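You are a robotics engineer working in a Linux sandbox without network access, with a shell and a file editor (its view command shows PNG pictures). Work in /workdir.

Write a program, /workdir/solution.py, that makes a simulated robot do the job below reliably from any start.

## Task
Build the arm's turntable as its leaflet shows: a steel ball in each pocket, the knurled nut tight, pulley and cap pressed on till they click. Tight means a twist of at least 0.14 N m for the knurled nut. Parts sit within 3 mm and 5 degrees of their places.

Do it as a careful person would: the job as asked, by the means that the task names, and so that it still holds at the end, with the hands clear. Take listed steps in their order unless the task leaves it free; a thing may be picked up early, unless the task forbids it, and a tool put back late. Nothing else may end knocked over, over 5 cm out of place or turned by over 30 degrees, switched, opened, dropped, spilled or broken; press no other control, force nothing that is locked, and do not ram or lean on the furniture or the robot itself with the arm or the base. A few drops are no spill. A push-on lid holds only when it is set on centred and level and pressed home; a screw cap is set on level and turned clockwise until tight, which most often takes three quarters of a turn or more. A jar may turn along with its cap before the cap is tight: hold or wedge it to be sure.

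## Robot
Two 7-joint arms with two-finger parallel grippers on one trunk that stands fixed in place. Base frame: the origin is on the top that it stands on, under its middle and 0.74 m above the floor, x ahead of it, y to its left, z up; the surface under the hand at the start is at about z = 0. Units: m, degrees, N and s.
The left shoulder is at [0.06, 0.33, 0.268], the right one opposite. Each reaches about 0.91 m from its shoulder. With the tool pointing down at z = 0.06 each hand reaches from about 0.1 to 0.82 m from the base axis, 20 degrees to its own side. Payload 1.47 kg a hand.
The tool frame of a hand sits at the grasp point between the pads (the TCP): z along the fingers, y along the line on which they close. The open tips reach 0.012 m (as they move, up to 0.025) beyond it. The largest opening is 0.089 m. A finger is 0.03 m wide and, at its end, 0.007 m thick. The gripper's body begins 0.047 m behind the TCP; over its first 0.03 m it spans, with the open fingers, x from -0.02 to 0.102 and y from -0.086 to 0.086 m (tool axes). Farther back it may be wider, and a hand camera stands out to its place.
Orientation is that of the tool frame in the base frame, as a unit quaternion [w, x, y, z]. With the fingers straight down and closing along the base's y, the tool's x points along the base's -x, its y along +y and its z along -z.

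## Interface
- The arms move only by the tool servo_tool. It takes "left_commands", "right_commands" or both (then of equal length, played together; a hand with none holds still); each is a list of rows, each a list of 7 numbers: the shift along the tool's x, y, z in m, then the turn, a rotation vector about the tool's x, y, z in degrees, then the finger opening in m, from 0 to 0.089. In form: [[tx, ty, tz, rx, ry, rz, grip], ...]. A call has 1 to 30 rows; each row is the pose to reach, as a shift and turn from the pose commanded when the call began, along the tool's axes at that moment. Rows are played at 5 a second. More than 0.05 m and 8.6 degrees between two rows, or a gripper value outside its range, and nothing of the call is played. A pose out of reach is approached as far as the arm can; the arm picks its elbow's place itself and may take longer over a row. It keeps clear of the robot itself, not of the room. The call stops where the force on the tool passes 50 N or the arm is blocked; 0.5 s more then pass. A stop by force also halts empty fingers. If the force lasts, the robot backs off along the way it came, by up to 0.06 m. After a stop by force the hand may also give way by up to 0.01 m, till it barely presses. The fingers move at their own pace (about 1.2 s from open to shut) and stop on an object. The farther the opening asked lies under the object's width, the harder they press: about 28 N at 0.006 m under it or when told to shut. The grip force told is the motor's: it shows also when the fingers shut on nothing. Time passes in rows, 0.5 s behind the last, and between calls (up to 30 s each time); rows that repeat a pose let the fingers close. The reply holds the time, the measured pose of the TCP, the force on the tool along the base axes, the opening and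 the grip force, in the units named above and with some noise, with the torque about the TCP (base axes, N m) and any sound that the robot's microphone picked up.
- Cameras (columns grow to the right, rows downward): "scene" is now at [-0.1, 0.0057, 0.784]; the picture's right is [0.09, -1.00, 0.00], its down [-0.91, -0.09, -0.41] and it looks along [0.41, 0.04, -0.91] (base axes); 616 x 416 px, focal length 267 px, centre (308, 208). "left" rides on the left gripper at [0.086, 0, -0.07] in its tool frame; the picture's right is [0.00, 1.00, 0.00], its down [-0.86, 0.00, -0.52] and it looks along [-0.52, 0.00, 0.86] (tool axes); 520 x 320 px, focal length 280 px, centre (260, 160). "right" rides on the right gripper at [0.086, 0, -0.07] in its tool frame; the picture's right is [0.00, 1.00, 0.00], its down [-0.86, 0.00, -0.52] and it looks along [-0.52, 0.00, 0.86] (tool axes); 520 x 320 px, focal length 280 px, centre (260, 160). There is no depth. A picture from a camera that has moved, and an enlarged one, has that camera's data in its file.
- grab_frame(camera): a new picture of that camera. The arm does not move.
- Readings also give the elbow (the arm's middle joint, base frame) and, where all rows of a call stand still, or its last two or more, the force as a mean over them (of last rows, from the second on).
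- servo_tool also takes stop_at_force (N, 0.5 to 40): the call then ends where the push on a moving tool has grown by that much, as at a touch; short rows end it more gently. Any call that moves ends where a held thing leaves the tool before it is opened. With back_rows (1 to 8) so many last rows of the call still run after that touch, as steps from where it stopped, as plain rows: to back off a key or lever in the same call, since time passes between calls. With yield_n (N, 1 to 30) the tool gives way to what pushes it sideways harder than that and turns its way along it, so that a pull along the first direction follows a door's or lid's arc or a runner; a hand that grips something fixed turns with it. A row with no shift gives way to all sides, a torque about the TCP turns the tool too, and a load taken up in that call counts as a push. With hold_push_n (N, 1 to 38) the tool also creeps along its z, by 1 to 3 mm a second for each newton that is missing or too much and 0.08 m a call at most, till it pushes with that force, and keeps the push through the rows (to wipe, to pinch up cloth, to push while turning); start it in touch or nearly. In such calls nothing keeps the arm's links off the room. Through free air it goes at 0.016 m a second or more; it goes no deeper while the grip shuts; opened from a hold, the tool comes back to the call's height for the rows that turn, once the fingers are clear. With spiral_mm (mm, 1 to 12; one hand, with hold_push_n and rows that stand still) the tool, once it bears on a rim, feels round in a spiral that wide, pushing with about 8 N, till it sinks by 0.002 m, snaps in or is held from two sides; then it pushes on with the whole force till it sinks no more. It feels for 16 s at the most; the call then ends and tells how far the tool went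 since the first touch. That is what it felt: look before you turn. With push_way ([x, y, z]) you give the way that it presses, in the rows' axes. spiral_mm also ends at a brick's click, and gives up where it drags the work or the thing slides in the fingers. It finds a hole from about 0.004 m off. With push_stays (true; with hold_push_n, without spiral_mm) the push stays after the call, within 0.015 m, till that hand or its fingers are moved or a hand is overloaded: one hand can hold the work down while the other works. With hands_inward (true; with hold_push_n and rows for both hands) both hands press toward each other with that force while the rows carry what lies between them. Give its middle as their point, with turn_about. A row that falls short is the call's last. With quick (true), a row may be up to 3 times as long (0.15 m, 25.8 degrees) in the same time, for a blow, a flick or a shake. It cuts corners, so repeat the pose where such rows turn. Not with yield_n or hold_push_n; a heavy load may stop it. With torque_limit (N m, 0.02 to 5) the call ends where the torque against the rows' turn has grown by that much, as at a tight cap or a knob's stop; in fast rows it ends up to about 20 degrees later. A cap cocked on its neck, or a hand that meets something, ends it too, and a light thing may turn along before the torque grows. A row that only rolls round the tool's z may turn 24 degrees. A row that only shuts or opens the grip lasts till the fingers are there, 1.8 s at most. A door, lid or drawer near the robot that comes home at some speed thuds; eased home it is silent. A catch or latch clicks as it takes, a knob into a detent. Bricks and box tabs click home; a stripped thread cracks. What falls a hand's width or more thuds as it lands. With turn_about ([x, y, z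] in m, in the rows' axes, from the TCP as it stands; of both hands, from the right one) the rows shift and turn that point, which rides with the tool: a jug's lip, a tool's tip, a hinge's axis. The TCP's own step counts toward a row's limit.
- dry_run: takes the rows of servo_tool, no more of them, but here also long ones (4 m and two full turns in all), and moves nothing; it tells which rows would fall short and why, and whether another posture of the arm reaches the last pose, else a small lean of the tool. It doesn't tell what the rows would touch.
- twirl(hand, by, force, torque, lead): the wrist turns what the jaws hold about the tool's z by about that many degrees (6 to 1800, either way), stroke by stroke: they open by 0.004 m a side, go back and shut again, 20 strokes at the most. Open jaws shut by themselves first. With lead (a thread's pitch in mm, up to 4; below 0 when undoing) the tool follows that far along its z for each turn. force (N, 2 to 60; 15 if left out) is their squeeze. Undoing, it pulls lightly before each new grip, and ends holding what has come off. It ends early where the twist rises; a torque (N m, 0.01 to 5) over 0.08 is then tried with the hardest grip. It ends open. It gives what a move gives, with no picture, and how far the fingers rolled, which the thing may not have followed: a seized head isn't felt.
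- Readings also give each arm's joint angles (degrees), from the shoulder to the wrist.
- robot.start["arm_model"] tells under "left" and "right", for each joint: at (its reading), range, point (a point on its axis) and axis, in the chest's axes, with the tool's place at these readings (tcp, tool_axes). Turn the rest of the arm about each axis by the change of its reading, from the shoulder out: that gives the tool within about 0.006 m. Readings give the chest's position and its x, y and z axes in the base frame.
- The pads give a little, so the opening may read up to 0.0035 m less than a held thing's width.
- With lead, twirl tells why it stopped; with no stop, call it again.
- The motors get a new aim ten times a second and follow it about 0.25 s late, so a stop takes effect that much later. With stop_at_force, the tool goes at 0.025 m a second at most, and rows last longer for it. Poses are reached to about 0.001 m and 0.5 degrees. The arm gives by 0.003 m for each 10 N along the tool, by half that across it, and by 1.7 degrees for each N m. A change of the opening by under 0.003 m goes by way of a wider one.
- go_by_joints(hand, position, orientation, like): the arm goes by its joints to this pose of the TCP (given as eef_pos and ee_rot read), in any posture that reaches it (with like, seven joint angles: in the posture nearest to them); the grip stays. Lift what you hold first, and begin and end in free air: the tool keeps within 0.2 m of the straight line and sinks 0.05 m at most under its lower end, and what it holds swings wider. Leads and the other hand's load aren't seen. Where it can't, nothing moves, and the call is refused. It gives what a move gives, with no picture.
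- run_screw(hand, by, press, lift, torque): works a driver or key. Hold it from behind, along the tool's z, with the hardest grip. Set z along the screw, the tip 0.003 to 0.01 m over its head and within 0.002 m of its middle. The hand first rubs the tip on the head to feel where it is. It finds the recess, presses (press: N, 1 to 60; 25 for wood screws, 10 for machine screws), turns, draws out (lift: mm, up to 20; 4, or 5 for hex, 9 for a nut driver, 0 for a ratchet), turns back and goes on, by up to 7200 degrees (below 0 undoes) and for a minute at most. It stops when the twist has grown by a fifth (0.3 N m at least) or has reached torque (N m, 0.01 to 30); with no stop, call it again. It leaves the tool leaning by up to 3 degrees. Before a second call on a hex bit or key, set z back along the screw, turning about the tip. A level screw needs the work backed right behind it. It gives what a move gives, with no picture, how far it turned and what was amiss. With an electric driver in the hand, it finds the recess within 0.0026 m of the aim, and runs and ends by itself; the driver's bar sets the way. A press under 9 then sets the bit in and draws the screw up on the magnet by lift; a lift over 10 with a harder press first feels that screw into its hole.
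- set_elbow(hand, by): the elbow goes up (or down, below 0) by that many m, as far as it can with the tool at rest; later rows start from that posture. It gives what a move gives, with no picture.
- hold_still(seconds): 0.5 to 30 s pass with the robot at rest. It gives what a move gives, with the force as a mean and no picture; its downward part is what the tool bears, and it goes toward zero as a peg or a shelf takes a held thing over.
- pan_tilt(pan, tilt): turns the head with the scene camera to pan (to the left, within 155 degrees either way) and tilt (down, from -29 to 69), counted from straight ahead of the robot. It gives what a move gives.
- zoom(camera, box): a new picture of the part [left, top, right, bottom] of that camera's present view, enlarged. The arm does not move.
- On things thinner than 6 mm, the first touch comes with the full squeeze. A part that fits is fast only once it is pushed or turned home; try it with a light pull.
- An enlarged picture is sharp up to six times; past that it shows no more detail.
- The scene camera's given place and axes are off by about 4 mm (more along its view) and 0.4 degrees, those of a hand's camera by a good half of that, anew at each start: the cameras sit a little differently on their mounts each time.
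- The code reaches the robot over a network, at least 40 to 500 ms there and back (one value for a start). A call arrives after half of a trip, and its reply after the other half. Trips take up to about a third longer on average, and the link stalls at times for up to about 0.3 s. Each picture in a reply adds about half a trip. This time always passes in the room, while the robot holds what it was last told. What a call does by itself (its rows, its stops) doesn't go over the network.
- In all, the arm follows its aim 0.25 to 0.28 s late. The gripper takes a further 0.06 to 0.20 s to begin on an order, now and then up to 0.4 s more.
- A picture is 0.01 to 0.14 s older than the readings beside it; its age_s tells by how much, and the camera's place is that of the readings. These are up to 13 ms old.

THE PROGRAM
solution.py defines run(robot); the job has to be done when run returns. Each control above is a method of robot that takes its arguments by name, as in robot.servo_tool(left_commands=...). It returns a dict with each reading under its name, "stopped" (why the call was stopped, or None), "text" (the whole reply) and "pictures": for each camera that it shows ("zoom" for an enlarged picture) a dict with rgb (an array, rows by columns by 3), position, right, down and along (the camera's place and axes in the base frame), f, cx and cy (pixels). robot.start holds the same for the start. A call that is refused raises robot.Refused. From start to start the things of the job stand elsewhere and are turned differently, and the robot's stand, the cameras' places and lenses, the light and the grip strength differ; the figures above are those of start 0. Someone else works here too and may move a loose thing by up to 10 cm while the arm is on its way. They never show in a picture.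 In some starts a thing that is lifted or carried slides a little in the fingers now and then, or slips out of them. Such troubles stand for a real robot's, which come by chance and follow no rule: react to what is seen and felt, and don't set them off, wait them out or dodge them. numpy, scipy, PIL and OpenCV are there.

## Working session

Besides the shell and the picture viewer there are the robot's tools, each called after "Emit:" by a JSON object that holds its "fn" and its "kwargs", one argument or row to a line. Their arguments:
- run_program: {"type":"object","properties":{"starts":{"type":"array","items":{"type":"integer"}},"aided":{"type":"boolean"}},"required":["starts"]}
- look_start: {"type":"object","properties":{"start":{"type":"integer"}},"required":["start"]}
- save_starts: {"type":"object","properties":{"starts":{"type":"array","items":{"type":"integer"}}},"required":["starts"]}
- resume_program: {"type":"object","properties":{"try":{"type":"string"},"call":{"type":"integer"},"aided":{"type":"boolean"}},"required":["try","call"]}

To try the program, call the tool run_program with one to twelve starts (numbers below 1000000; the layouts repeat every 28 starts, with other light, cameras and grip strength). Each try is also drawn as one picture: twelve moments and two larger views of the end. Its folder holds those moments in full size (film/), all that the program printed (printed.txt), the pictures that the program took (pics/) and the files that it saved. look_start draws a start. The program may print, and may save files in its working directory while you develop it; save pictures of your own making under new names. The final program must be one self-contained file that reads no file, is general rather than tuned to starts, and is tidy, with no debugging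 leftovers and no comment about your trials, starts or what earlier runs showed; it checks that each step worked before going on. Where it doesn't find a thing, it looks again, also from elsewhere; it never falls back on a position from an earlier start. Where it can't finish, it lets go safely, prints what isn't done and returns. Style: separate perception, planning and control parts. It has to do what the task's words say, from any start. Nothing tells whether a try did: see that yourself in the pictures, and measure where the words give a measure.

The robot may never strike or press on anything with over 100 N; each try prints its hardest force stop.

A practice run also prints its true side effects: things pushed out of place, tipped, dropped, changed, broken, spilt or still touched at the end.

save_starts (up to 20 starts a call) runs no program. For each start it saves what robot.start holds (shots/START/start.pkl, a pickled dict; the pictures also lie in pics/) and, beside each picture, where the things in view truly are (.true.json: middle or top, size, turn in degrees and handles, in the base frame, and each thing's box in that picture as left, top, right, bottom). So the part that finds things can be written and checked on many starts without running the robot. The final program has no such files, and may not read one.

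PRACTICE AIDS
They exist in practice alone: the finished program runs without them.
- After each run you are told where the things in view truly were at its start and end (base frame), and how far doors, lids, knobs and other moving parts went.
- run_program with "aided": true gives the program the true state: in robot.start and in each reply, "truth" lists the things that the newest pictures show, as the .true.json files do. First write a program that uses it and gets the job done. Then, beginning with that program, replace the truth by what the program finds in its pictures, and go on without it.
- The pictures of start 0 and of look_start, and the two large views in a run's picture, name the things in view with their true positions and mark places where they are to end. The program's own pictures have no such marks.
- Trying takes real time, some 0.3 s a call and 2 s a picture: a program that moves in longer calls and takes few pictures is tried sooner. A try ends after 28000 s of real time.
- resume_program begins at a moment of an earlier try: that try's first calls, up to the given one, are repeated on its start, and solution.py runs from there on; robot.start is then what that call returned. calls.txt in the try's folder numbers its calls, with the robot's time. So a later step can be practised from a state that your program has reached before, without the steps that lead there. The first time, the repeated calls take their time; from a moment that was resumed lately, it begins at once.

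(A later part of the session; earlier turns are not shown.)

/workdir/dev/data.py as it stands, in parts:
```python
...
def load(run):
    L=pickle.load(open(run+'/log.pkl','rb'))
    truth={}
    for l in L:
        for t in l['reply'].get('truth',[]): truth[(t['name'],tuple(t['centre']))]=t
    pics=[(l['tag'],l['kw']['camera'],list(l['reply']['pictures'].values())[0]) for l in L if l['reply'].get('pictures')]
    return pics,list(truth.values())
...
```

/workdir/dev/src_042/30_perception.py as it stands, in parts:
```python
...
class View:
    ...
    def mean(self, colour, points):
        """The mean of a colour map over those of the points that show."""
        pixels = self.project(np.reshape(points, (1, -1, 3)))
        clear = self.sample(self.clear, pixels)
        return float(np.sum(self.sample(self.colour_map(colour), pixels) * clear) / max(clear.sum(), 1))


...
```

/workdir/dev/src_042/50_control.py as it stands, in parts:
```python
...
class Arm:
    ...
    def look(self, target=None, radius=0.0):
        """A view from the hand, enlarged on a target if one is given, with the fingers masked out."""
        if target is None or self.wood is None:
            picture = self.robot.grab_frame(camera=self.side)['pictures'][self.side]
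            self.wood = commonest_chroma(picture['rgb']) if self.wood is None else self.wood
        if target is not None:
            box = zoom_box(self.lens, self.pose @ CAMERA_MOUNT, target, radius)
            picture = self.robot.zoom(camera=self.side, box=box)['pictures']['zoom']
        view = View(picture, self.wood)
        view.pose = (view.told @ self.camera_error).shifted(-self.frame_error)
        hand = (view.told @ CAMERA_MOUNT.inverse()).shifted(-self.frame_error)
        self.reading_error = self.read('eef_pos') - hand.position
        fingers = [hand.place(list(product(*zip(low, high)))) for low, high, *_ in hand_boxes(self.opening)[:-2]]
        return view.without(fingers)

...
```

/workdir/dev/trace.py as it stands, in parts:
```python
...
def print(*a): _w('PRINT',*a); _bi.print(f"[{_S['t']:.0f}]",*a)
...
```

Emit:
{"fn": "run_program", "kwargs": {
  "starts": [21,22,23,24,25,26,27,281,312,342,373,404]
}}

```text
start 21: the program ran to its end; ended at 1022 s after 456 calls; force stops 0; side effects: none; picture: runs/042_start21/film.png
truly, at the start (base frame, m): turntable base middle [0.323, -0.02, 0.046], turned -90.0 degrees; ball cage middle [0.261, 0.183, 0.009], turned -82.0 degrees; steel ball middle [0.47, -0.231, 0.01], turned -34.0 degrees; steel ball middle [0.213, -0.04, 0.01], turned -1.0 degrees; steel ball middle [0.461, -0.055, 0.01], turned 39.0 degrees; steel ball middle [0.174, 0.066, 0.01], turned -153.0 degrees; steel ball middle [0.501, -0.111, 0.01], turned -16.0 degrees; steel ball middle [0.145, -0.137, 0.01], turned -128.0 degrees; steel ball middle [0.213, -0.316, 0.01], turned 88.0 degrees; steel ball middle [0.322, 0.083, 0.01], turned 92.0 degrees; steel ball middle [0.347, -0.291, 0.01], turned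 33.0 degrees; platter middle [0.477, 0.209, 0.014], turned -160.0 degrees; sealed bearing middle [0.168, -0.067, 0.005], turned -175.0 degrees; nylon spacer middle [0.26, -0.322, 0.007], turned 42.0 degrees; brass washer middle [0.325, -0.225, 0.009], turned -110.0 degrees; toothed pulley middle [0.452, 0.035, 0.007], turned -145.0 degrees
truly, at the end (base frame, m): turntable base middle [0.323, -0.02, 0.046], turned -90.0 degrees; ball cage middle [0.323, -0.02, 0.025], turned -82.0 degrees; steel ball middle [0.371, 0.003, 0.025], turned 11.0 degrees; steel ball middle [0.331, -0.071, 0.025], turned -5.0 degrees; steel ball middle [0.299, -0.066, 0.025], turned 14.0 degrees; steel ball middle [0.361, -0.058, 0.025], turned -83.0 degrees; steel ball middle [0.347, 0.027, 0.025], turned 79.0 degrees; platter middle [0.323, -0.02, 0.049], turned -99.0 degrees; sealed bearing middle [0.323, -0.02, 0.062], turned -147.0 degrees; nylon spacer middle [0.323, -0.02, 0.074], turned -4.0 degrees; brass washer middle [0.323, -0.019, 0.082], turned -75.0 degrees; toothed pulley middle [0.323, -0.02, 0.05], turned -114.0 degrees; knurled nut middle [0.323, -0.02, 0.096], turned -75.0 degrees; encoder cap middle [0.323, -0.02, 0.106], turned -93.0 degrees; terminal block middle [0.32, 0.42, 0.011], turned -90.0 degrees; terminal block middle [0.392, 0.42, 0.011], turned -90.0 degrees
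bearing: its outline does not show where it should
washer: its outline does not show where it should
The turntable is built.

start 22: the program ran to its end; ended at 826 s after 411 calls; force stops 0; side effects: none; picture: runs/042_start22/film.png
truly, at the start (base frame, m): turntable base middle [0.323, -0.02, 0.046], turned -90.0 degrees; ball cage middle [0.192, 0.221, 0.009], turned 9.0 degrees; steel ball middle [0.189, -0.254, 0.01], turned 8.0 degrees; steel ball middle [0.227, 0.088, 0.01], turned 131.0 degrees; steel ball middle [0.452, -0.267, 0.01], turned 159.0 degrees; steel ball middle [0.401, 0.111, 0.01], turned -62.0 degrees; steel ball middle [0.284, -0.311, 0.01], turned -98.0 degrees; steel ball middle [0.44, -0.217, 0.01], turned -33.0 degrees; steel ball middle [0.139, -0.055, 0.01], turned 180.0 degrees; steel ball middle [0.193, 0.033, 0.01], turned -104.0 degrees; steel ball middle [0.204, -0.035, 0.01], turned -176.0 degrees; steel ball middle [0.524, -0.363, 0.01], turned -143.0 degrees; platter middle [0.552, 0.196, 0.014], turned 82.0 degrees; sealed bearing middle [0.489, 0.084, 0.005], turned -9.0 degrees; nylon spacer middle [0.487, -0.226, 0.007], turned 87.0 degrees; brass washer middle [0.358, -0.209, 0.007], turned -126.0 degrees
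truly, at the end (base frame, m): turntable base middle [0.323, -0.02, 0.046], turned -90.0 degrees; ball cage middle [0.324, -0.02, 0.025], turned -51.0 degrees; steel ball middle [0.353, 0.023, 0.025], turned 163.0 degrees; steel ball middle [0.327, -0.072, 0.025], turned -107.0 degrees; steel ball middle [0.358, -0.061, 0.025], turned -72.0 degrees; platter middle [0.323, -0.02, 0.049], turned 112.0 degrees; sealed bearing middle [0.323, -0.02, 0.062], turned 38.0 degrees; nylon spacer middle [0.323, -0.02, 0.074], turned 102.0 degrees; brass washer middle [0.323, -0.021, 0.082], turned -111.0 degrees; toothed pulley middle [0.323, -0.02, 0.05], turned -160.0 degrees; knurled nut middle [0.323, -0.02, 0.096], turned 63.0 degrees; encoder cap middle [0.323, -0.02, 0.106], turned 103.0 degrees; terminal block middle [0.32, 0.42, 0.011], turned -90.0 degrees; terminal block middle [0.392, 0.42, 0.011], turned -90.0 degrees; red fuse middle [0.308, 0.355, 0.019], turned -90.0 degrees; yellow fuse middle [0.25, 0.355, 0.019], turned -90.0 degrees
The turntable is built.

start 23: the program ran to its end; ended at 1050 s after 466 calls; force stops 0; side effects: none; picture: runs/042_start23/film.png
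truly, at the start (base frame, m): turntable base middle [0.307, -0.437, 0.046], turned -175.0 degrees; ball cage middle [0.192, -0.173, 0.009], turned 51.0 degrees; steel ball middle [0.376, -0.553, 0.015], turned -66.0 degrees; steel ball middle [0.142, -0.673, 0.01], turned 46.0 degrees; steel ball middle [0.449, -0.599, 0.01], turned 170.0 degrees; steel ball middle [0.135, -0.506, 0.01], turned -96.0 degrees; steel ball middle [0.47, -0.682, 0.01], turned 168.0 degrees; steel ball middle [0.147, -0.387, 0.01], turned 39.0 degrees; steel ball middle [0.436, -0.539, 0.01], turned -157.0 degrees; steel ball middle [0.292, -0.595, 0.015], turned -163.0 degrees; steel ball middle [0.172, -0.334, 0.01], turned -86.0 degrees; steel ball middle [0.091, -0.646, 0.01], turned 26.0 degrees; platter middle [0.431, -0.246, 0.014], turned -168.0 degrees; sealed bearing middle [0.49, -0.507, 0.005], turned 0.0 degrees; nylon spacer middle [0.504, -0.587, 0.007], turned 93.0 degrees; brass washer middle [0.352, -0.597, 0.008], turned -69.0 degrees
truly, at the end (base frame, m): turntable base middle [0.307, -0.437, 0.046], turned -175.0 degrees; ball cage middle [0.307, -0.438, 0.025], turned 19.0 degrees; steel ball middle [0.258, -0.422, 0.025], turned -97.0 degrees; steel ball middle [0.356, -0.454, 0.025], turned 8.0 degrees; steel ball middle [0.276, -0.396, 0.025], turned -58.0 degrees; platter middle [0.307, -0.437, 0.049], turned 171.0 degrees; sealed bearing middle [0.307, -0.437, 0.062], turned 33.0 degrees; nylon spacer middle [0.307, -0.437, 0.074], turned 94.0 degrees; toothed pulley middle [0.307, -0.437, 0.05], turned -34.0 degrees; knurled nut middle [0.307, -0.437, 0.096], turned -146.0 degrees; encoder cap middle [0.307, -0.437, 0.106], turned 87.0 degrees
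The turntable is built.

start 24: the program ran to its end; ended at 836 s after 420 calls; force stops 0; side effects: none; picture: runs/042_start24/film.png
truly, at the start (base frame, m): turntable base middle [0.334, -0.022, 0.046], turned 112.0 degrees; ball cage middle [0.324, 0.223, 0.009], turned 73.0 degrees; steel ball middle [0.278, -0.316, 0.01], turned -98.0 degrees; steel ball middle [0.485, -0.095, 0.01], turned -73.0 degrees; steel ball middle [0.318, -0.193, 0.014], turned -88.0 degrees; steel ball middle [0.477, -0.048, 0.01], turned -159.0 degrees; platter middle [0.544, 0.219, 0.014], turned -127.0 degrees; sealed bearing middle [0.414, -0.229, 0.005], turned -33.0 degrees; nylon spacer middle [0.424, -0.303, 0.007], turned -103.0 degrees; brass washer middle [0.359, -0.224, 0.007], turned -108.0 degrees; toothed pulley middle [0.474, 0.042, 0.007], turned -98.0 degrees; knurled nut middle [0.471, -0.193, 0.011], turned -122.0 degrees; encoder cap middle [0.37, -0.298, 0.007], turned 86.0 degrees; blue fuse middle [0.366, 0.355, 0.019], turned -90.0 degrees; thumb nut middle [0.448, 0.355, 0.007], turned -90.0 degrees; red fuse middle [0.308, 0.355, 0.019], turned -90.0 degrees
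truly, at the end (base frame, m): turntable base middle [0.334, -0.022, 0.046], turned 112.0 degrees; ball cage middle [0.334, -0.022, 0.025], turned 14.0 degrees; steel ball middle [0.362, -0.067, 0.025], turned -128.0 degrees; steel ball middle [0.284, -0.035, 0.025], turned -116.0 degrees; steel ball middle [0.383, -0.041, 0.025], turned -67.0 degrees; steel ball middle [0.331, -0.075, 0.025], turned -157.0 degrees; platter middle [0.334, -0.022, 0.049], turned -108.0 degrees; sealed bearing middle [0.334, -0.022, 0.062], turned 11.0 degrees; nylon spacer middle [0.334, -0.022, 0.074], turned -104.0 degrees; brass washer middle [0.333, -0.022, 0.082], turned -137.0 degrees; toothed pulley middle [0.334, -0.022, 0.05], turned -128.0 degrees; knurled nut middle [0.334, -0.022, 0.096], turned 39.0 degrees; encoder cap middle [0.334, -0.022, 0.106], turned 147.0 degrees; terminal block middle [0.32, 0.42, 0.011], turned -90.0 degrees; terminal block middle [0.392, 0.42, 0.011], turned -90.0 degrees; red fuse middle [0.308, 0.355, 0.019], turned -90.0 degrees
knurled nut: its outline does not show where it should
The turntable is built.

start 25: the program ran to its end; ended at 950 s after 423 calls; force stops 0; side effects: none; picture: runs/042_start25/film.png
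truly, at the start (base frame, m): turntable base middle [0.329, -0.023, 0.046], turned 85.0 degrees; ball cage middle [0.19, 0.194, 0.009], turned -24.0 degrees; steel ball middle [0.442, -0.114, 0.01], turned -146.0 degrees; steel ball middle [0.263, -0.184, 0.014], turned 10.0 degrees; steel ball middle [0.248, -0.335, 0.01], turned 120.0 degrees; steel ball middle [0.355, -0.36, 0.01], turned 108.0 degrees; steel ball middle [0.493, -0.177, 0.01], turned -27.0 degrees; steel ball middle [0.434, -0.383, 0.01], turned -68.0 degrees; steel ball middle [0.132, 0.018, 0.01], turned -37.0 degrees; steel ball middle [0.338, -0.312, 0.01], turned 114.0 degrees; steel ball middle [0.196, -0.175, 0.01], turned -57.0 degrees; steel ball middle [0.5, -0.034, 0.01], turned 85.0 degrees; platter middle [0.467, 0.217, 0.014], turned 61.0 degrees; sealed bearing middle [0.438, -0.217, 0.005], turned -166.0 degrees; nylon spacer middle [0.159, -0.09, 0.007], turned 132.0 degrees; brass washer middle [0.338, -0.235, 0.01], turned -98.0 degrees
truly, at the end (base frame, m): turntable base middle [0.329, -0.023, 0.046], turned 85.0 degrees; ball cage middle [0.33, -0.023, 0.025], turned 21.0 degrees; steel ball middle [0.362, -0.064, 0.025], turned -161.0 degrees; steel ball middle [0.326, 0.029, 0.025], turned -87.0 degrees; steel ball middle [0.332, -0.075, 0.025], turned 175.0 degrees; steel ball middle [0.302, -0.067, 0.025], turned 86.0 degrees; platter middle [0.329, -0.023, 0.049], turned 92.0 degrees; sealed bearing middle [0.329, -0.023, 0.062], turned -108.0 degrees; nylon spacer middle [0.329, -0.023, 0.074], turned 147.0 degrees; brass washer middle [0.329, -0.023, 0.082], turned -159.0 degrees; toothed pulley middle [0.329, -0.023, 0.05], turned -31.0 degrees; knurled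 nut middle [0.329, -0.023, 0.096], turned 64.0 degrees; encoder cap middle [0.329, -0.023, 0.106], turned -62.0 degrees; terminal block middle [0.32, 0.42, 0.011], turned -90.0 degrees; terminal block middle [0.392, 0.42, 0.011], turned -90.0 degrees; red fuse middle [0.308, 0.355, 0.019], turned -90.0 degrees
The turntable is built.

start 26: the program ran to its end; ended at 931 s after 459 calls; force stops 0; side effects: none; picture: runs/042_start26/film.png
truly, at the start (base frame, m): turntable base middle [0.279, -0.013, 0.046], turned -88.0 degrees; ball cage middle [0.232, 0.225, 0.009], turned -166.0 degrees; steel ball middle [0.504, -0.186, 0.01], turned -54.0 degrees; steel ball middle [0.36, -0.344, 0.01], turned -84.0 degrees; steel ball middle [0.336, -0.302, 0.01], turned -161.0 degrees; steel ball middle [0.318, -0.152, 0.014], turned -109.0 degrees; steel ball middle [0.459, -0.011, 0.01], turned -72.0 degrees; steel ball middle [0.075, -0.06, 0.01], turned -142.0 degrees; platter middle [0.412, 0.21, 0.014], turned 171.0 degrees; sealed bearing middle [0.483, -0.367, 0.005], turned 17.0 degrees; nylon spacer middle [0.4, -0.289, 0.007], turned -3.0 degrees; brass washer middle [0.381, -0.208, 0.006], turned -64.0 degrees; toothed pulley middle [0.409, 0.066, 0.007], turned -114.0 degrees; knurled nut middle [0.481, -0.062, 0.011], turned 126.0 degrees; encoder cap middle [0.475, -0.273, 0.007], turned -179.0 degrees; blue fuse middle [0.366, 0.355, 0.019], turned -90.0 degrees
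truly, at the end (base frame, m): turntable base middle [0.279, -0.013, 0.046], turned -88.0 degrees; ball cage middle [0.278, -0.013, 0.025], turned -151.0 degrees; steel ball middle [0.288, -0.063, 0.025], turned -3.0 degrees; steel ball middle [0.33, -0.02, 0.025], turned -109.0 degrees; steel ball middle [0.24, 0.022, 0.025], turned 18.0 degrees; platter middle [0.279, -0.013, 0.049], turned 127.0 degrees; sealed bearing middle [0.279, -0.013, 0.062], turned 92.0 degrees; nylon spacer middle [0.279, -0.012, 0.074], turned 72.0 degrees; brass washer middle [0.279, -0.013, 0.082], turned 15.0 degrees; toothed pulley middle [0.279, -0.013, 0.05], turned -84.0 degrees; knurled nut middle [0.279, -0.013, 0.096], turned -88.0 degrees; encoder cap middle [0.279, -0.013, 0.106], turned 136.0 degrees; terminal block middle [0.32, 0.42, 0.011], turned -90.0 degrees; terminal block middle [0.392, 0.42, 0.011], turned -90.0 degrees; red fuse middle [0.308, 0.355, 0.019], turned -90.0 degrees; blue fuse middle [0.366, 0.355, 0.019], turned -90.0 degrees
knurled nut: the fingers did not close on it
knurled nut: it was not where it had been seen
The turntable is built.

start 27: the program ran to its end; ended at 1075 s after 496 calls; force stops 0; side effects: none; picture: runs/042_start27/film.png
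truly, at the start (base frame, m): turntable base middle [0.323, -0.42, 0.046], turned -90.0 degrees; ball cage middle [0.237, -0.185, 0.009], turned 58.0 degrees; steel ball middle [0.055, -0.551, 0.01], turned -178.0 degrees; steel ball middle [0.164, -0.649, 0.01], turned -63.0 degrees; steel ball middle [0.36, -0.32, 0.01], turned -78.0 degrees; steel ball middle [0.446, -0.69, 0.01], turned 114.0 degrees; steel ball middle [0.13, -0.525, 0.01], turned -100.0 degrees; steel ball middle [0.488, -0.758, 0.01], turned -128.0 degrees; steel ball middle [0.407, -0.302, 0.01], turned -8.0 degrees; steel ball middle [0.474, -0.614, 0.01], turned 84.0 degrees; steel ball middle [0.132, -0.695, 0.01], turned 17.0 degrees; steel ball middle [0.405, -0.705, 0.01], turned 87.0 degrees; platter middle [0.562, -0.161, 0.014], turned -16.0 degrees; sealed bearing middle [0.214, -0.361, 0.005], turned -19.0 degrees; nylon spacer middle [0.209, -0.425, 0.007], turned -99.0 degrees; brass washer middle [0.377, -0.599, 0.006], turned -76.0 degrees
truly, at the end (base frame, m): turntable base middle [0.323, -0.421, 0.046], turned -90.0 degrees; ball cage middle [0.323, -0.42, 0.025], turned 12.0 degrees; steel ball middle [0.356, -0.382, 0.025], turned -78.0 degrees; steel ball middle [0.369, -0.442, 0.026], turned -14.0 degrees; platter middle [0.322, -0.421, 0.049], turned -61.0 degrees; sealed bearing middle [0.322, -0.421, 0.062], turned -2.0 degrees; nylon spacer middle [0.323, -0.421, 0.074], turned -60.0 degrees; toothed pulley middle [0.322, -0.421, 0.05], turned -75.0 degrees; knurled nut middle [0.323, -0.421, 0.096], turned -88.0 degrees; encoder cap middle [0.323, -0.421, 0.106], turned 131.0 degrees; pleated filter middle [0.368, 0.555, 0.012], turned -90.0 degrees;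 head body middle [0.338, 0.672, 0.047], turned -90.0 degrees
spacer: its outline does not show where it should
The turntable is built.

start 281: the program ran to its end; ended at 1047 s after 452 calls; force stops 0; side effects: none; picture: runs/042_start281/film.png
truly, at the start (base frame, m): turntable base middle [0.336, 0.039, 0.046], turned 167.0 degrees; ball cage middle [0.266, 0.234, 0.009], turned 164.0 degrees; steel ball middle [0.16, -0.091, 0.01], turned -53.0 degrees; steel ball middle [0.093, -0.112, 0.01], turned -37.0 degrees; steel ball middle [0.238, -0.291, 0.01], turned -16.0 degrees; steel ball middle [0.448, -0.222, 0.01], turned -39.0 degrees; steel ball middle [0.171, 0.018, 0.01], turned -14.0 degrees; steel ball middle [0.51, -0.154, 0.01], turned -83.0 degrees; steel ball middle [0.188, -0.28, 0.01], turned 42.0 degrees; steel ball middle [0.222, 0.033, 0.01], turned 60.0 degrees; steel ball middle [0.213, -0.098, 0.01], turned -6.0 degrees; steel ball middle [0.432, -0.128, 0.01], turned 25.0 degrees; platter middle [0.554, 0.224, 0.014], turned 157.0 degrees; sealed bearing middle [0.417, -0.303, 0.005], turned 49.0 degrees; nylon spacer middle [0.251, -0.071, 0.007], turned -3.0 degrees; brass washer middle [0.317, -0.219, 0.006], turned -85.0 degrees
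truly, at the end (base frame, m): turntable base middle [0.335, 0.039, 0.046], turned 167.0 degrees; ball cage middle [0.335, 0.039, 0.025], turned 118.0 degrees; steel ball middle [0.36, -0.008, 0.025], turned -43.0 degrees; steel ball middle [0.285, 0.03, 0.025], turned -53.0 degrees; steel ball middle [0.328, -0.012, 0.025], turned 45.0 degrees; steel ball middle [0.343, 0.091, 0.025], turned 145.0 degrees; platter middle [0.335, 0.039, 0.049], turned 93.0 degrees; sealed bearing middle [0.336, 0.039, 0.062], turned 95.0 degrees; nylon spacer middle [0.335, 0.039, 0.074], turned 27.0 degrees; toothed pulley middle [0.335, 0.039, 0.05], turned -161.0 degrees; knurled nut middle [0.335, 0.039, 0.096], turned -171.0 degrees; encoder cap middle [0.335, 0.039, 0.106], turned 100.0 degrees; terminal block middle [0.32, 0.42, 0.011], turned -90.0 degrees; terminal block middle [0.392, 0.42, 0.011], turned -90.0 degrees; red fuse middle [0.308, 0.355, 0.019], turned -90.0 degrees; yellow fuse middle [0.25, 0.355, 0.019], turned -90.0 degrees
washer: it did not come up with the hand
The turntable is built.

start 312: the program ran to its end; ended at 861 s after 444 calls; force stops 0; side effects: none; picture: runs/042_start312/film.png
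truly, at the start (base frame, m): turntable base middle [0.18, 0.01, 0.046], turned 117.0 degrees; ball cage middle [0.166, 0.196, 0.009], turned -177.0 degrees; steel ball middle [0.474, -0.315, 0.01], turned -2.0 degrees; steel ball middle [0.48, -0.179, 0.01], turned -85.0 degrees; steel ball middle [0.373, 0.025, 0.01], turned 146.0 degrees; steel ball middle [0.449, -0.05, 0.01], turned 14.0 degrees; platter middle [0.509, 0.232, 0.014], turned -1.0 degrees; sealed bearing middle [0.324, 0.056, 0.005], turned -5.0 degrees; nylon spacer middle [0.438, -0.228, 0.007], turned -14.0 degrees; brass washer middle [0.36, -0.204, 0.007], turned -115.0 degrees; toothed pulley middle [0.475, 0.052, 0.007], turned 24.0 degrees; knurled nut middle [0.184, -0.209, 0.011], turned -97.0 degrees; encoder cap middle [0.312, -0.324, 0.007], turned 172.0 degrees; turntable leaflet middle [0.642, -0.12, 0.133], turned -90.0 degrees; blue fuse middle [0.366, 0.355, 0.019], turned -90.0 degrees; thumb nut middle [0.448, 0.355, 0.007], turned -90.0 degrees
truly, at the end (base frame, m): turntable base middle [0.18, 0.01, 0.046], turned 117.0 degrees; ball cage middle [0.18, 0.01, 0.025], turned 167.0 degrees; steel ball middle [0.213, -0.028, 0.025], turned -6.0 degrees; steel ball middle [0.134, -0.011, 0.025], turned -45.0 degrees; steel ball middle [0.175, 0.062, 0.025], turned 161.0 degrees; steel ball middle [0.145, 0.049, 0.025], turned -61.0 degrees; steel ball middle [0.226, 0.031, 0.025], turned -72.0 degrees; steel ball middle [0.184, -0.042, 0.025], turned -87.0 degrees; platter middle [0.18, 0.011, 0.049], turned 14.0 degrees; sealed bearing middle [0.18, 0.011, 0.062], turned 26.0 degrees; nylon spacer middle [0.18, 0.011, 0.074], turned 56.0 degrees; brass washer middle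 [0.18, 0.01, 0.082], turned -89.0 degrees; toothed pulley middle [0.18, 0.011, 0.05], turned -6.0 degrees; knurled nut middle [0.18, 0.01, 0.096], turned 87.0 degrees; encoder cap middle [0.18, 0.01, 0.107], turned 98.0 degrees; terminal block middle [0.32, 0.42, 0.011], turned -90.0 degrees
The turntable is built.

start 342: the program ran to its end; ended at 895 s after 470 calls; force stops 0; side effects: none; picture: runs/042_start342/film.png
truly, at the start (base frame, m): turntable base middle [0.261, -0.035, 0.046], turned -83.0 degrees; ball cage middle [0.294, 0.225, 0.009], turned 179.0 degrees; steel ball middle [0.462, -0.019, 0.01], turned -153.0 degrees; steel ball middle [0.139, -0.168, 0.01], turned -140.0 degrees; steel ball middle [0.415, 0.013, 0.01], turned 105.0 degrees; steel ball middle [0.403, -0.3, 0.01], turned -14.0 degrees; steel ball middle [0.418, -0.037, 0.01], turned -83.0 degrees; steel ball middle [0.124, 0.002, 0.01], turned -18.0 degrees; steel ball middle [0.497, -0.284, 0.01], turned 30.0 degrees; steel ball middle [0.375, -0.08, 0.01], turned 18.0 degrees; steel ball middle [0.309, 0.1, 0.01], turned 87.0 degrees; platter middle [0.472, 0.219, 0.014], turned -73.0 degrees; sealed bearing middle [0.32, -0.318, 0.005], turned 127.0 degrees; nylon spacer middle [0.066, -0.174, 0.007], turned -17.0 degrees; brass washer middle [0.377, -0.188, 0.006], turned -85.0 degrees; toothed pulley middle [0.495, 0.071, 0.007], turned -66.0 degrees
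truly, at the end (base frame, m): turntable base middle [0.261, -0.035, 0.046], turned -83.0 degrees; ball cage middle [0.261, -0.035, 0.025], turned 119.0 degrees; steel ball middle [0.236, 0.011, 0.025], turned 132.0 degrees; steel ball middle [0.226, -0.073, 0.025], turned -119.0 degrees; steel ball middle [0.256, -0.087, 0.025], turned 61.0 degrees; steel ball middle [0.215, -0.012, 0.025], turned -24.0 degrees; steel ball middle [0.297, 0.004, 0.025], turned 74.0 degrees; steel ball middle [0.287, -0.08, 0.025], turned 33.0 degrees; steel ball middle [0.268, 0.016, 0.025], turned 101.0 degrees; platter middle [0.261, -0.034, 0.049], turned -104.0 degrees; sealed bearing middle [0.261, -0.034, 0.062], turned 153.0 degrees; nylon spacer middle [0.261, -0.035, 0.074], turned 46.0 degrees; brass washer middle [0.261, -0.035, 0.082], turned -46.0 degrees; toothed pulley middle [0.261, -0.034, 0.05], turned -84.0 degrees; knurled nut middle [0.261, -0.035, 0.096], turned 28.0 degrees; encoder cap middle [0.261, -0.035, 0.106], turned -168.0 degrees
steel ball: the fingers met something on the way down
bearing: the left arm was stopped in row 1 (left hand): the held thing left the tool; the commanded pose is now the measured one
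The turntable is built.

start 373: the program ran to its end; ended at 832 s after 424 calls; force stops 0; side effects: none; picture: runs/042_start373/film.png
truly, at the start (base frame, m): turntable base middle [0.326, -0.032, 0.046], turned -92.0 degrees; ball cage middle [0.25, 0.171, 0.009], turned 171.0 degrees; steel ball middle [0.499, -0.004, 0.01], turned 20.0 degrees; steel ball middle [0.437, -0.145, 0.01], turned 73.0 degrees; steel ball middle [0.124, -0.19, 0.01], turned 96.0 degrees; steel ball middle [0.485, -0.168, 0.01], turned 74.0 degrees; platter middle [0.52, 0.242, 0.014], turned -11.0 degrees; sealed bearing middle [0.484, -0.318, 0.005], turned -140.0 degrees; nylon spacer middle [0.45, -0.062, 0.007], turned -163.0 degrees; brass washer middle [0.272, -0.174, 0.006], turned -90.0 degrees; toothed pulley middle [0.482, 0.069, 0.007], turned -8.0 degrees; knurled nut middle [0.379, -0.329, 0.011], turned -106.0 degrees; encoder cap middle [0.512, -0.105, 0.007], turned 18.0 degrees; turntable leaflet middle [0.647, -0.099, 0.133], turned -90.0 degrees; blue fuse middle [0.366, 0.355, 0.019], turned -90.0 degrees; thumb nut middle [0.448, 0.355, 0.007], turned -90.0 degrees
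truly, at the end (base frame, m): turntable base middle [0.326, -0.032, 0.046], turned -93.0 degrees; ball cage middle [0.327, -0.032, 0.025], turned 111.0 degrees; steel ball middle [0.347, -0.081, 0.025], turned -28.0 degrees; steel ball middle [0.283, -0.003, 0.025], turned 51.0 degrees; platter middle [0.326, -0.032, 0.049], turned -9.0 degrees; sealed bearing middle [0.326, -0.032, 0.062], turned -83.0 degrees; nylon spacer middle [0.327, -0.032, 0.074], turned -131.0 degrees; brass washer middle [0.327, -0.032, 0.082], turned -90.0 degrees; toothed pulley middle [0.326, -0.032, 0.05], turned 36.0 degrees; knurled nut middle [0.326, -0.032, 0.096], turned 68.0 degrees; encoder cap middle [0.326, -0.032, 0.107], turned 34.0 degrees; terminal block middle [0.32, 0.42, 0.011], turned -90.0 degrees; terminal block middle [0.392, 0.42, 0.011], turned -90.0 degrees; red fuse middle [0.308, 0.355, 0.019], turned -90.0 degrees; yellow fuse middle [0.25, 0.355, 0.019], turned -90.0 degrees; blue fuse middle [0.366, 0.355, 0.019], turned -90.0 degrees
The turntable is built.

start 404: the program ran to its end; ended at 849 s after 428 calls; force stops 0; side effects: none; picture: runs/042_start404/film.png
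truly, at the start (base frame, m): turntable base middle [0.32, -0.029, 0.046], turned -95.0 degrees; ball cage middle [0.203, 0.167, 0.009], turned 31.0 degrees; steel ball middle [0.184, -0.294, 0.01], turned 65.0 degrees; steel ball middle [0.457, -0.23, 0.01], turned 148.0 degrees; steel ball middle [0.335, -0.351, 0.01], turned -102.0 degrees; steel ball middle [0.233, -0.372, 0.01], turned -13.0 degrees; steel ball middle [0.437, -0.087, 0.01], turned -150.0 degrees; steel ball middle [0.208, 0.009, 0.01], turned 94.0 degrees; steel ball middle [0.151, -0.223, 0.01], turned 8.0 degrees; steel ball middle [0.313, -0.177, 0.014], turned 147.0 degrees; steel ball middle [0.2, -0.082, 0.01], turned 17.0 degrees; steel ball middle [0.293, -0.308, 0.01], turned 87.0 degrees; platter middle [0.618, 0.203, 0.014], turned 111.0 degrees; sealed bearing middle [0.489, -0.05, 0.005], turned -136.0 degrees; nylon spacer middle [0.51, -0.335, 0.007], turned -153.0 degrees; brass washer middle [0.359, -0.207, 0.007], turned -113.0 degrees
truly, at the end (base frame, m): turntable base middle [0.32, -0.029, 0.046], turned -95.0 degrees; ball cage middle [0.32, -0.029, 0.025], turned 13.0 degrees; steel ball middle [0.371, -0.017, 0.025], turned 177.0 degrees; steel ball middle [0.369, -0.051, 0.025], turned -103.0 degrees; steel ball middle [0.317, -0.081, 0.025], turned 78.0 degrees; steel ball middle [0.27, -0.04, 0.025], turned 131.0 degrees; platter middle [0.321, -0.029, 0.049], turned 64.0 degrees; sealed bearing middle [0.32, -0.029, 0.062], turned -169.0 degrees; nylon spacer middle [0.32, -0.029, 0.074], turned -118.0 degrees; brass washer middle [0.32, -0.03, 0.082], turned -71.0 degrees; toothed pulley middle [0.321, -0.029, 0.05], turned 58.0 degrees; knurled nut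 middle [0.32, -0.029, 0.096], turned 139.0 degrees; encoder cap middle [0.32, -0.029, 0.106], turned 36.0 degrees; terminal block middle [0.32, 0.42, 0.011], turned -90.0 degrees; terminal block middle [0.392, 0.42, 0.011], turned -90.0 degrees; red fuse middle [0.308, 0.355, 0.019], turned -90.0 degrees
The turntable is built.
```

```bash
cd /workdir; ls runs/042_start23 runs/042_start23/film; ls runs/042_start23/pics | wc -l; ls runs/042_start23/pics | tail -8; tail -45 runs/042_start23/calls.txt | cut -c1-220; f=$(ls runs/042_start23/pics/*.json | tail -1); cat $f | head -c 700
```

```text
runs/042_start23:
calls.txt
film
film.png
pics
printed.txt
solution.py

runs/042_start23/film:
00_0s.png
01_38s.png
02_75s.png
03_118s.png
04_174s.png
05_243s.png
06_304s.png
07_423s.png
08_594s.png
09_735s.png
10_893s.png
11_1050s.png
270
503_zoom.json
503_zoom.png
508_zoom.json
508_zoom.png
510_zoom.json
510_zoom.png
518_zoom.json
518_zoom.png
422 818.9 s dry_run
423 824.0 s servo_tool
424 826.0 s servo_tool
425 826.4 s zoom
426 827.0 s dry_run
427 829.7 s servo_tool
428 830.3 s dry_run
429 835.6 s servo_tool
430 836.0 s zoom
431 837.6 s servo_tool
432 838.0 s zoom
433 841.0 s servo_tool
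434 893.4 s twirl
435 947.0 s twirl
436 996.5 s twirl
437 998.0 s servo_tool
438 999.7 s servo_tool
439 1000.1 s zoom
440 1005.0 s go_by_joints
441 1006.5 s servo_tool
442 1006.9 s zoom
443 1009.6 s servo_tool
444 1010.1 s zoom
445 1010.7 s dry_run
446 1015.8 s servo_tool
447 1017.8 s servo_tool
448 1018.3 s zoom
449 1018.9 s dry_run
450 1021.6 s servo_tool
451 1022.2 s dry_run
452 1026.5 s servo_tool
453 1026.9 s zoom
454 1028.5 s servo_tool
455 1028.9 s zoom
456 1032.7 s servo_tool
457 1034.2 s servo_tool
458 1035.9 s servo_tool
459 1037.6 s servo_tool
460 1039.9 s servo_tool
461 1043.0 s servo_tool
462 1044.8 s servo_tool
463 1045.2 s zoom
464 1046.9 s servo_tool
465 1048.2 s servo_tool
466 1050.2 s go_by_joints
{"position": [0.3285, -0.5206, 0.2561], "right": [-0.9638, -0.2667, -0.0009], "down": [-0.2292, 0.8265, 0.5141], "along": [-0.1364, 0.4957, -0.8577], "f": 1252.9, "cx": 264.5, "cy": 193.6, "age_s": 0.036}
```

```bash
cd /workdir; cat > dev/verify.py <<'EOF'
import glob, json, cv2, numpy as np, sys
T={21:(.323,-.02),22:(.323,-.02),23:(.307,-.437),24:(.334,-.022),25:(.329,-.023),26:(.279,-.013),27:(.323,-.421),281:(.335,.039),312:(.18,.01),342:(.261,-.035),373:(.326,-.032),404:(.32,-.029)}
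def proj(c,p):
    d=np.array(p)-c['position']; z=d@c['along']; return np.array([c['cx']+c['f']*(d@c['right'])/z,c['cy']+c['f']*(d@c['down'])/z]),c['f']/z
def crop(im,c,p,r,n=320):
    u,s=proj(c,p); k=n/(2*r*s); return cv2.warpAffine(im,np.array([[k,0,n/2-k*u[0]],[0,k,n/2-k*u[1]]]),(n,n),flags=cv2.INTER_AREA)
A=[];B=[]
for s,(x,y) in T.items():
    calls=[l.split() for l in open(f'runs/042_start{s}/calls.txt') if l[0].isdigit()]
    pc=[i for i,l in enumerate(calls) if l[3] in('zoom','grab_frame')]
    F=[f for f in sorted(glob.glob(f'runs/042_start{s}/pics/*.png')) if not f.split('/')[-1].startswith('000')]
    cage=[];wash=[]
    for f in F:
        c=json.load(open(f[:-4]+'.json'))
        if c['position'][2]>0.5: continue
        im=cv2.imread(f); h,w=im.shape[:2]
        u,_=proj(c,(x,y,.016))
        if np.hypot(*(u-(w/2,h/2)))<25:
            k=crop(im,c,(x,y,.022),.078); b,g,r=k.astype(float).transpose(2,0,1)
            if np.mean((r>2.2*b+10)&(r>1.5*g))>0.15 and np.mean(b>r+15)<0.004: cage.append(k)
        u,sc=proj(c,(x,y,.082))
        if np.hypot(*(u-(w/2,h/2)))<25 and sc>4500:
            k=crop(im,c,(x,y,.082),.025); b,g,r=k.astype(float).transpose(2,0,1)
            if np.mean((g>1.6*b+5)&(r<1.45*g)&(r>g))>0.08: wash.append(k)
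    print(s,len(cage),len(wash),'twirls',sum(l[3]=='twirl' for l in calls))
    for L,src in((A,cage),(B,wash)):
        k=src[-1].copy() if src else np.zeros((320,320,3),np.uint8); cv2.putText(k,str(s),(4,22),0,.8,(0,255,0),2); L.append(k)
for L,n in((A,'v_balls'),(B,'v_washer')): cv2.imwrite(f'dev/{n}.png',np.vstack([np.hstack(L[i:i+4]) for i in(0,4,8)]))
EOF
python3 dev/verify.py; grep -h twirl runs/041_start*/trace.txt | grep -i twist | cut -c1-420 | head -8; grep -h -i snap runs/041_start43/trace.txt | cut -c1-330
```

```text
21 10 2 twirls 3
22 8 2 twirls 3
23 7 0 twirls 3
24 10 2 twirls 3
25 8 2 twirls 3
26 9 2 twirls 3
27 9 1 twirls 3
281 10 2 twirls 3
312 5 1 twirls 3
342 10 0 twirls 3
373 10 1 twirls 3
404 8 2 twirls 3
[791s c386]   twirl r 0 {'by': 720, 'lead': 1.25, 'torque': 0.2} [224.6, 32.0, 112.4] [-155.0, 0.0] F [-0.1, 0.2, -1.2] o 50.1 0.1 fingers rolled: 555.0 strokes: 6 stopped: the twist at the wrist rose to the torque asked for
[898s c409]   twirl l 0 {'by': 720, 'lead': 1.25, 'torque': 0.2} [323.3, -19.8, 113.7] [140.0, 0.0] F [-0.5, 0.0, 0.3] o 51.4 0.0 fingers rolled: 564.0 strokes: 6 stopped: the twist at the wrist rose to the torque asked for
[846s c440]   twirl r 0 {'by': 720, 'lead': 1.25, 'torque': 0.2} [303.1, -16.1, 113.2] [-123.0, -1.0] F [-0.2, -0.3, 0.1] o 49.2 0.1 fingers rolled: 553.0 strokes: 6 stopped: the twist at the wrist rose to the torque asked for
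[765s c382]   twirl r 0 {'by': 720, 'lead': 1.25, 'torque': 0.2} [323.0, -19.9, 113.9] [-173.0, 0.0] F [0.0, 0.6, 0.2] o 51.2 0.1 fingers rolled: 555.0 strokes: 6 stopped: the twist at the wrist rose to the torque asked for
[829s c402]   twirl l 0 {'by': 720, 'lead': 1.25, 'torque': 0.2} [323.0, -20.5, 110.2] [114.0, 1.0] F [0.0, 0.4, 0.5] o 50.1 0.1 fingers rolled: 559.0 strokes: 6 stopped: the twist at the wrist rose to the torque asked for
[847s c386]   twirl r 0 {'by': 720, 'lead': 1.25, 'torque': 0.2} [268.8, -12.3, 113.8] [-130.0, -0.0] F [0.3, 0.0, 0.2] o 50.1 0.1 fingers rolled: 569.0 strokes: 6 stopped: the twist at the wrist rose to the torque asked for
[827s c412]   twirl l 0 {'by': 720, 'lead': 1.25, 'torque': 0.2} [360.7, -12.7, 114.6] [78.0, -1.0] F [0.4, 0.0, -0.1] o 49.7 0.1 fingers rolled: 561.0 strokes: 6 stopped: the twist at the wrist rose to the torque asked for
[827s c421]   twirl r 0 {'by': 720, 'lead': 1.25, 'torque': 0.2} [324.0, 30.4, 112.1] [-169.0, 0.0] F [0.9, 0.0, 0.0] o 50.6 0.1 fingers rolled: 570.0 strokes: 5 stopped: the twist at the wrist rose to the torque asked for
[473s c275]   servo r 3 {'stop_at_force': 6} [323.4, -19.9, 68.7] [-60.0, 0.0] F [-0.6, -0.9, 4.4] o 58.4 24.2 heard: snap
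[823s c422]   servo r 14 {'stop_at_force': 15} [323.0, -18.7, 136.8] [165.0, 0.0] F [0.3, -0.6, 1.0] o 0.2 22.3 heard: snap stopped in row 11 (right hand): the force on the tool changed by as much as was asked; the commanded pose now lies on the row's line, as far along as the tool got
```

View /workdir/dev/v_balls.png

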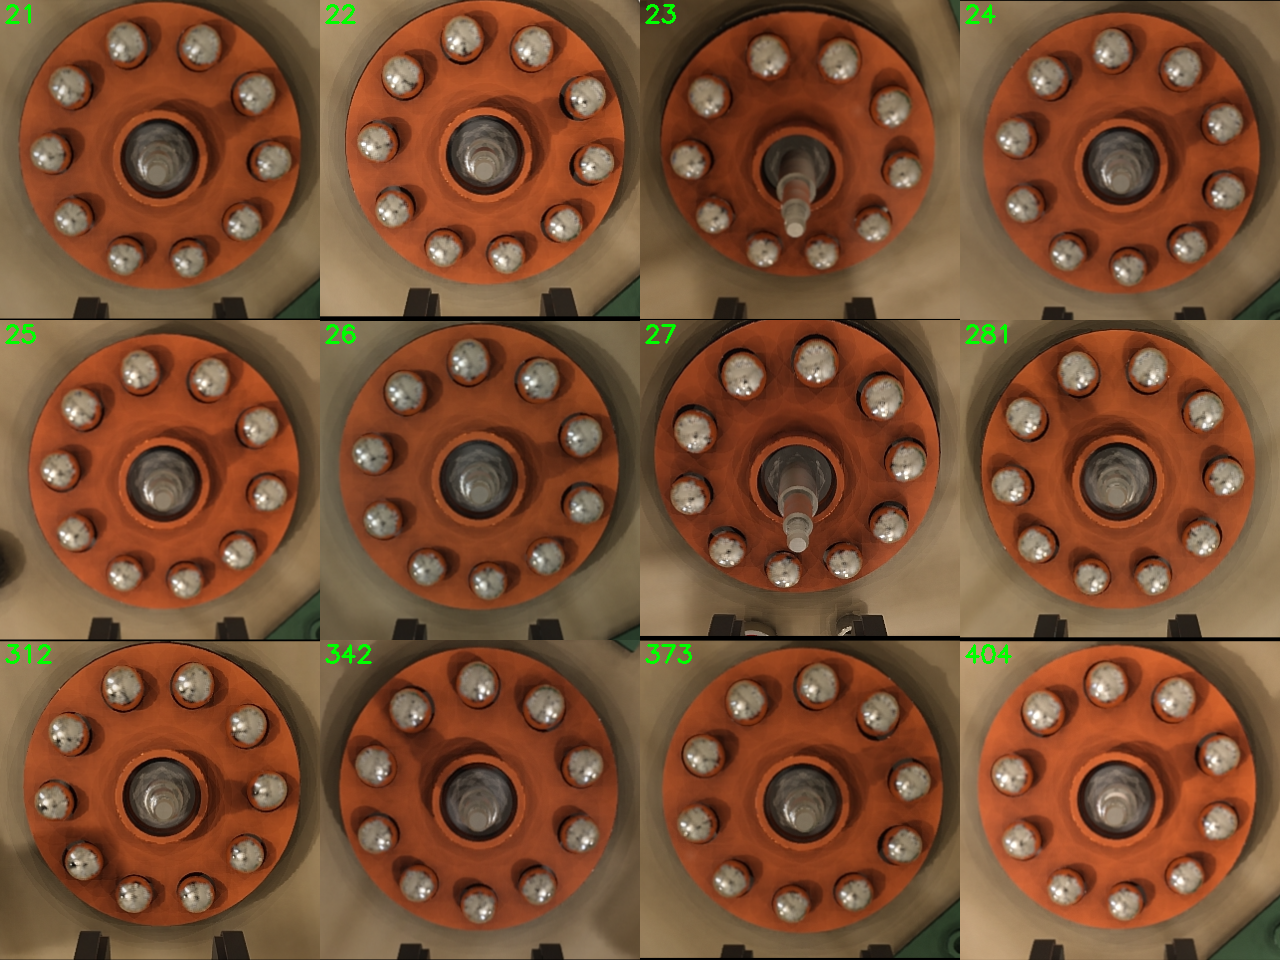

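View /workdir/dev/v_washer.png

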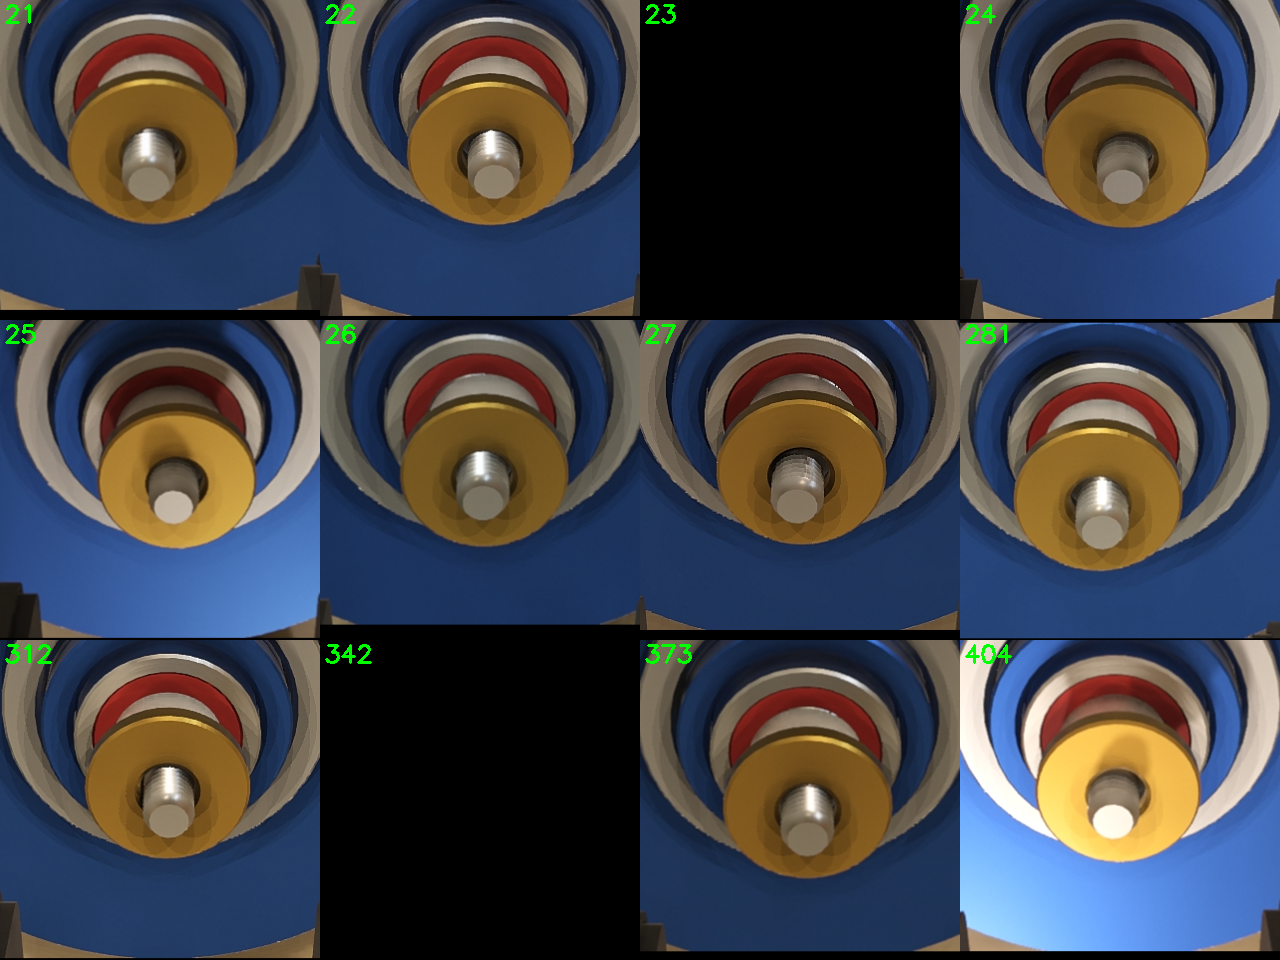

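```bash
cd /workdir; cat > dev/verify2.py <<'EOF'
import glob, json, cv2, numpy as np
def proj(c,p):
    d=np.array(p)-c['position']; z=d@c['along']; return np.array([c['cx']+c['f']*(d@c['right'])/z,c['cy']+c['f']*(d@c['down'])/z]),c['f']/z
def near(s,p,least):
    F=sorted(glob.glob(f'runs/042_start{s}/pics/*.png')); out=[]
    for i,f in enumerate(F):
        c=json.load(open(f[:-4]+'.json')); u,sc=proj(c,p)
        if c['position'][2]<0.5 and sc>least and np.hypot(*(u-(260,160)))<70: out.append(i)
    return F,out
def row(s,F,idx):
    T=[]
    for i in list(idx)[:6]:
        k=cv2.resize(cv2.imread(F[i]),(260,160),interpolation=cv2.INTER_AREA); cv2.putText(k,f"{s}:{F[i].split('/')[-1][:3]}",(3,15),0,.5,(0,255,0),1); T.append(k)
    return np.hstack(T+[np.zeros((160,260,3),np.uint8)]*(6-len(T)))
R=[]
F=sorted(glob.glob('runs/042_start23/pics/*.png')); n=len(F); R.append(row(23,F,range(n-16,n-10)))
F,o=near(26,(.481,-.062,0),1800); R.append(row(26,F,range(o[0],o[0]+6))); R.append(row(26,F,range(o[0]+6,min(o[0]+18,len(F)),2)))
F,o=near(281,(.317,-.219,.004),1800); R.append(row(281,F,range(o[0],o[0]+6))); R.append(row(281,F,range(o[0]+6,o[0]+12)))
F,o=near(342,(.32,-.318,0),1800); R.append(row(342,F,range(o[0],o[0]+6))); R.append(row(342,F,range(o[0]+6,o[0]+18,2)))
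cv2.imwrite('dev/v_more.png',np.vstack(R))
EOF
python3 dev/verify2.py; cmp solution.py runs/042_start23/solution.py && echo same file
```

```text
same file
```

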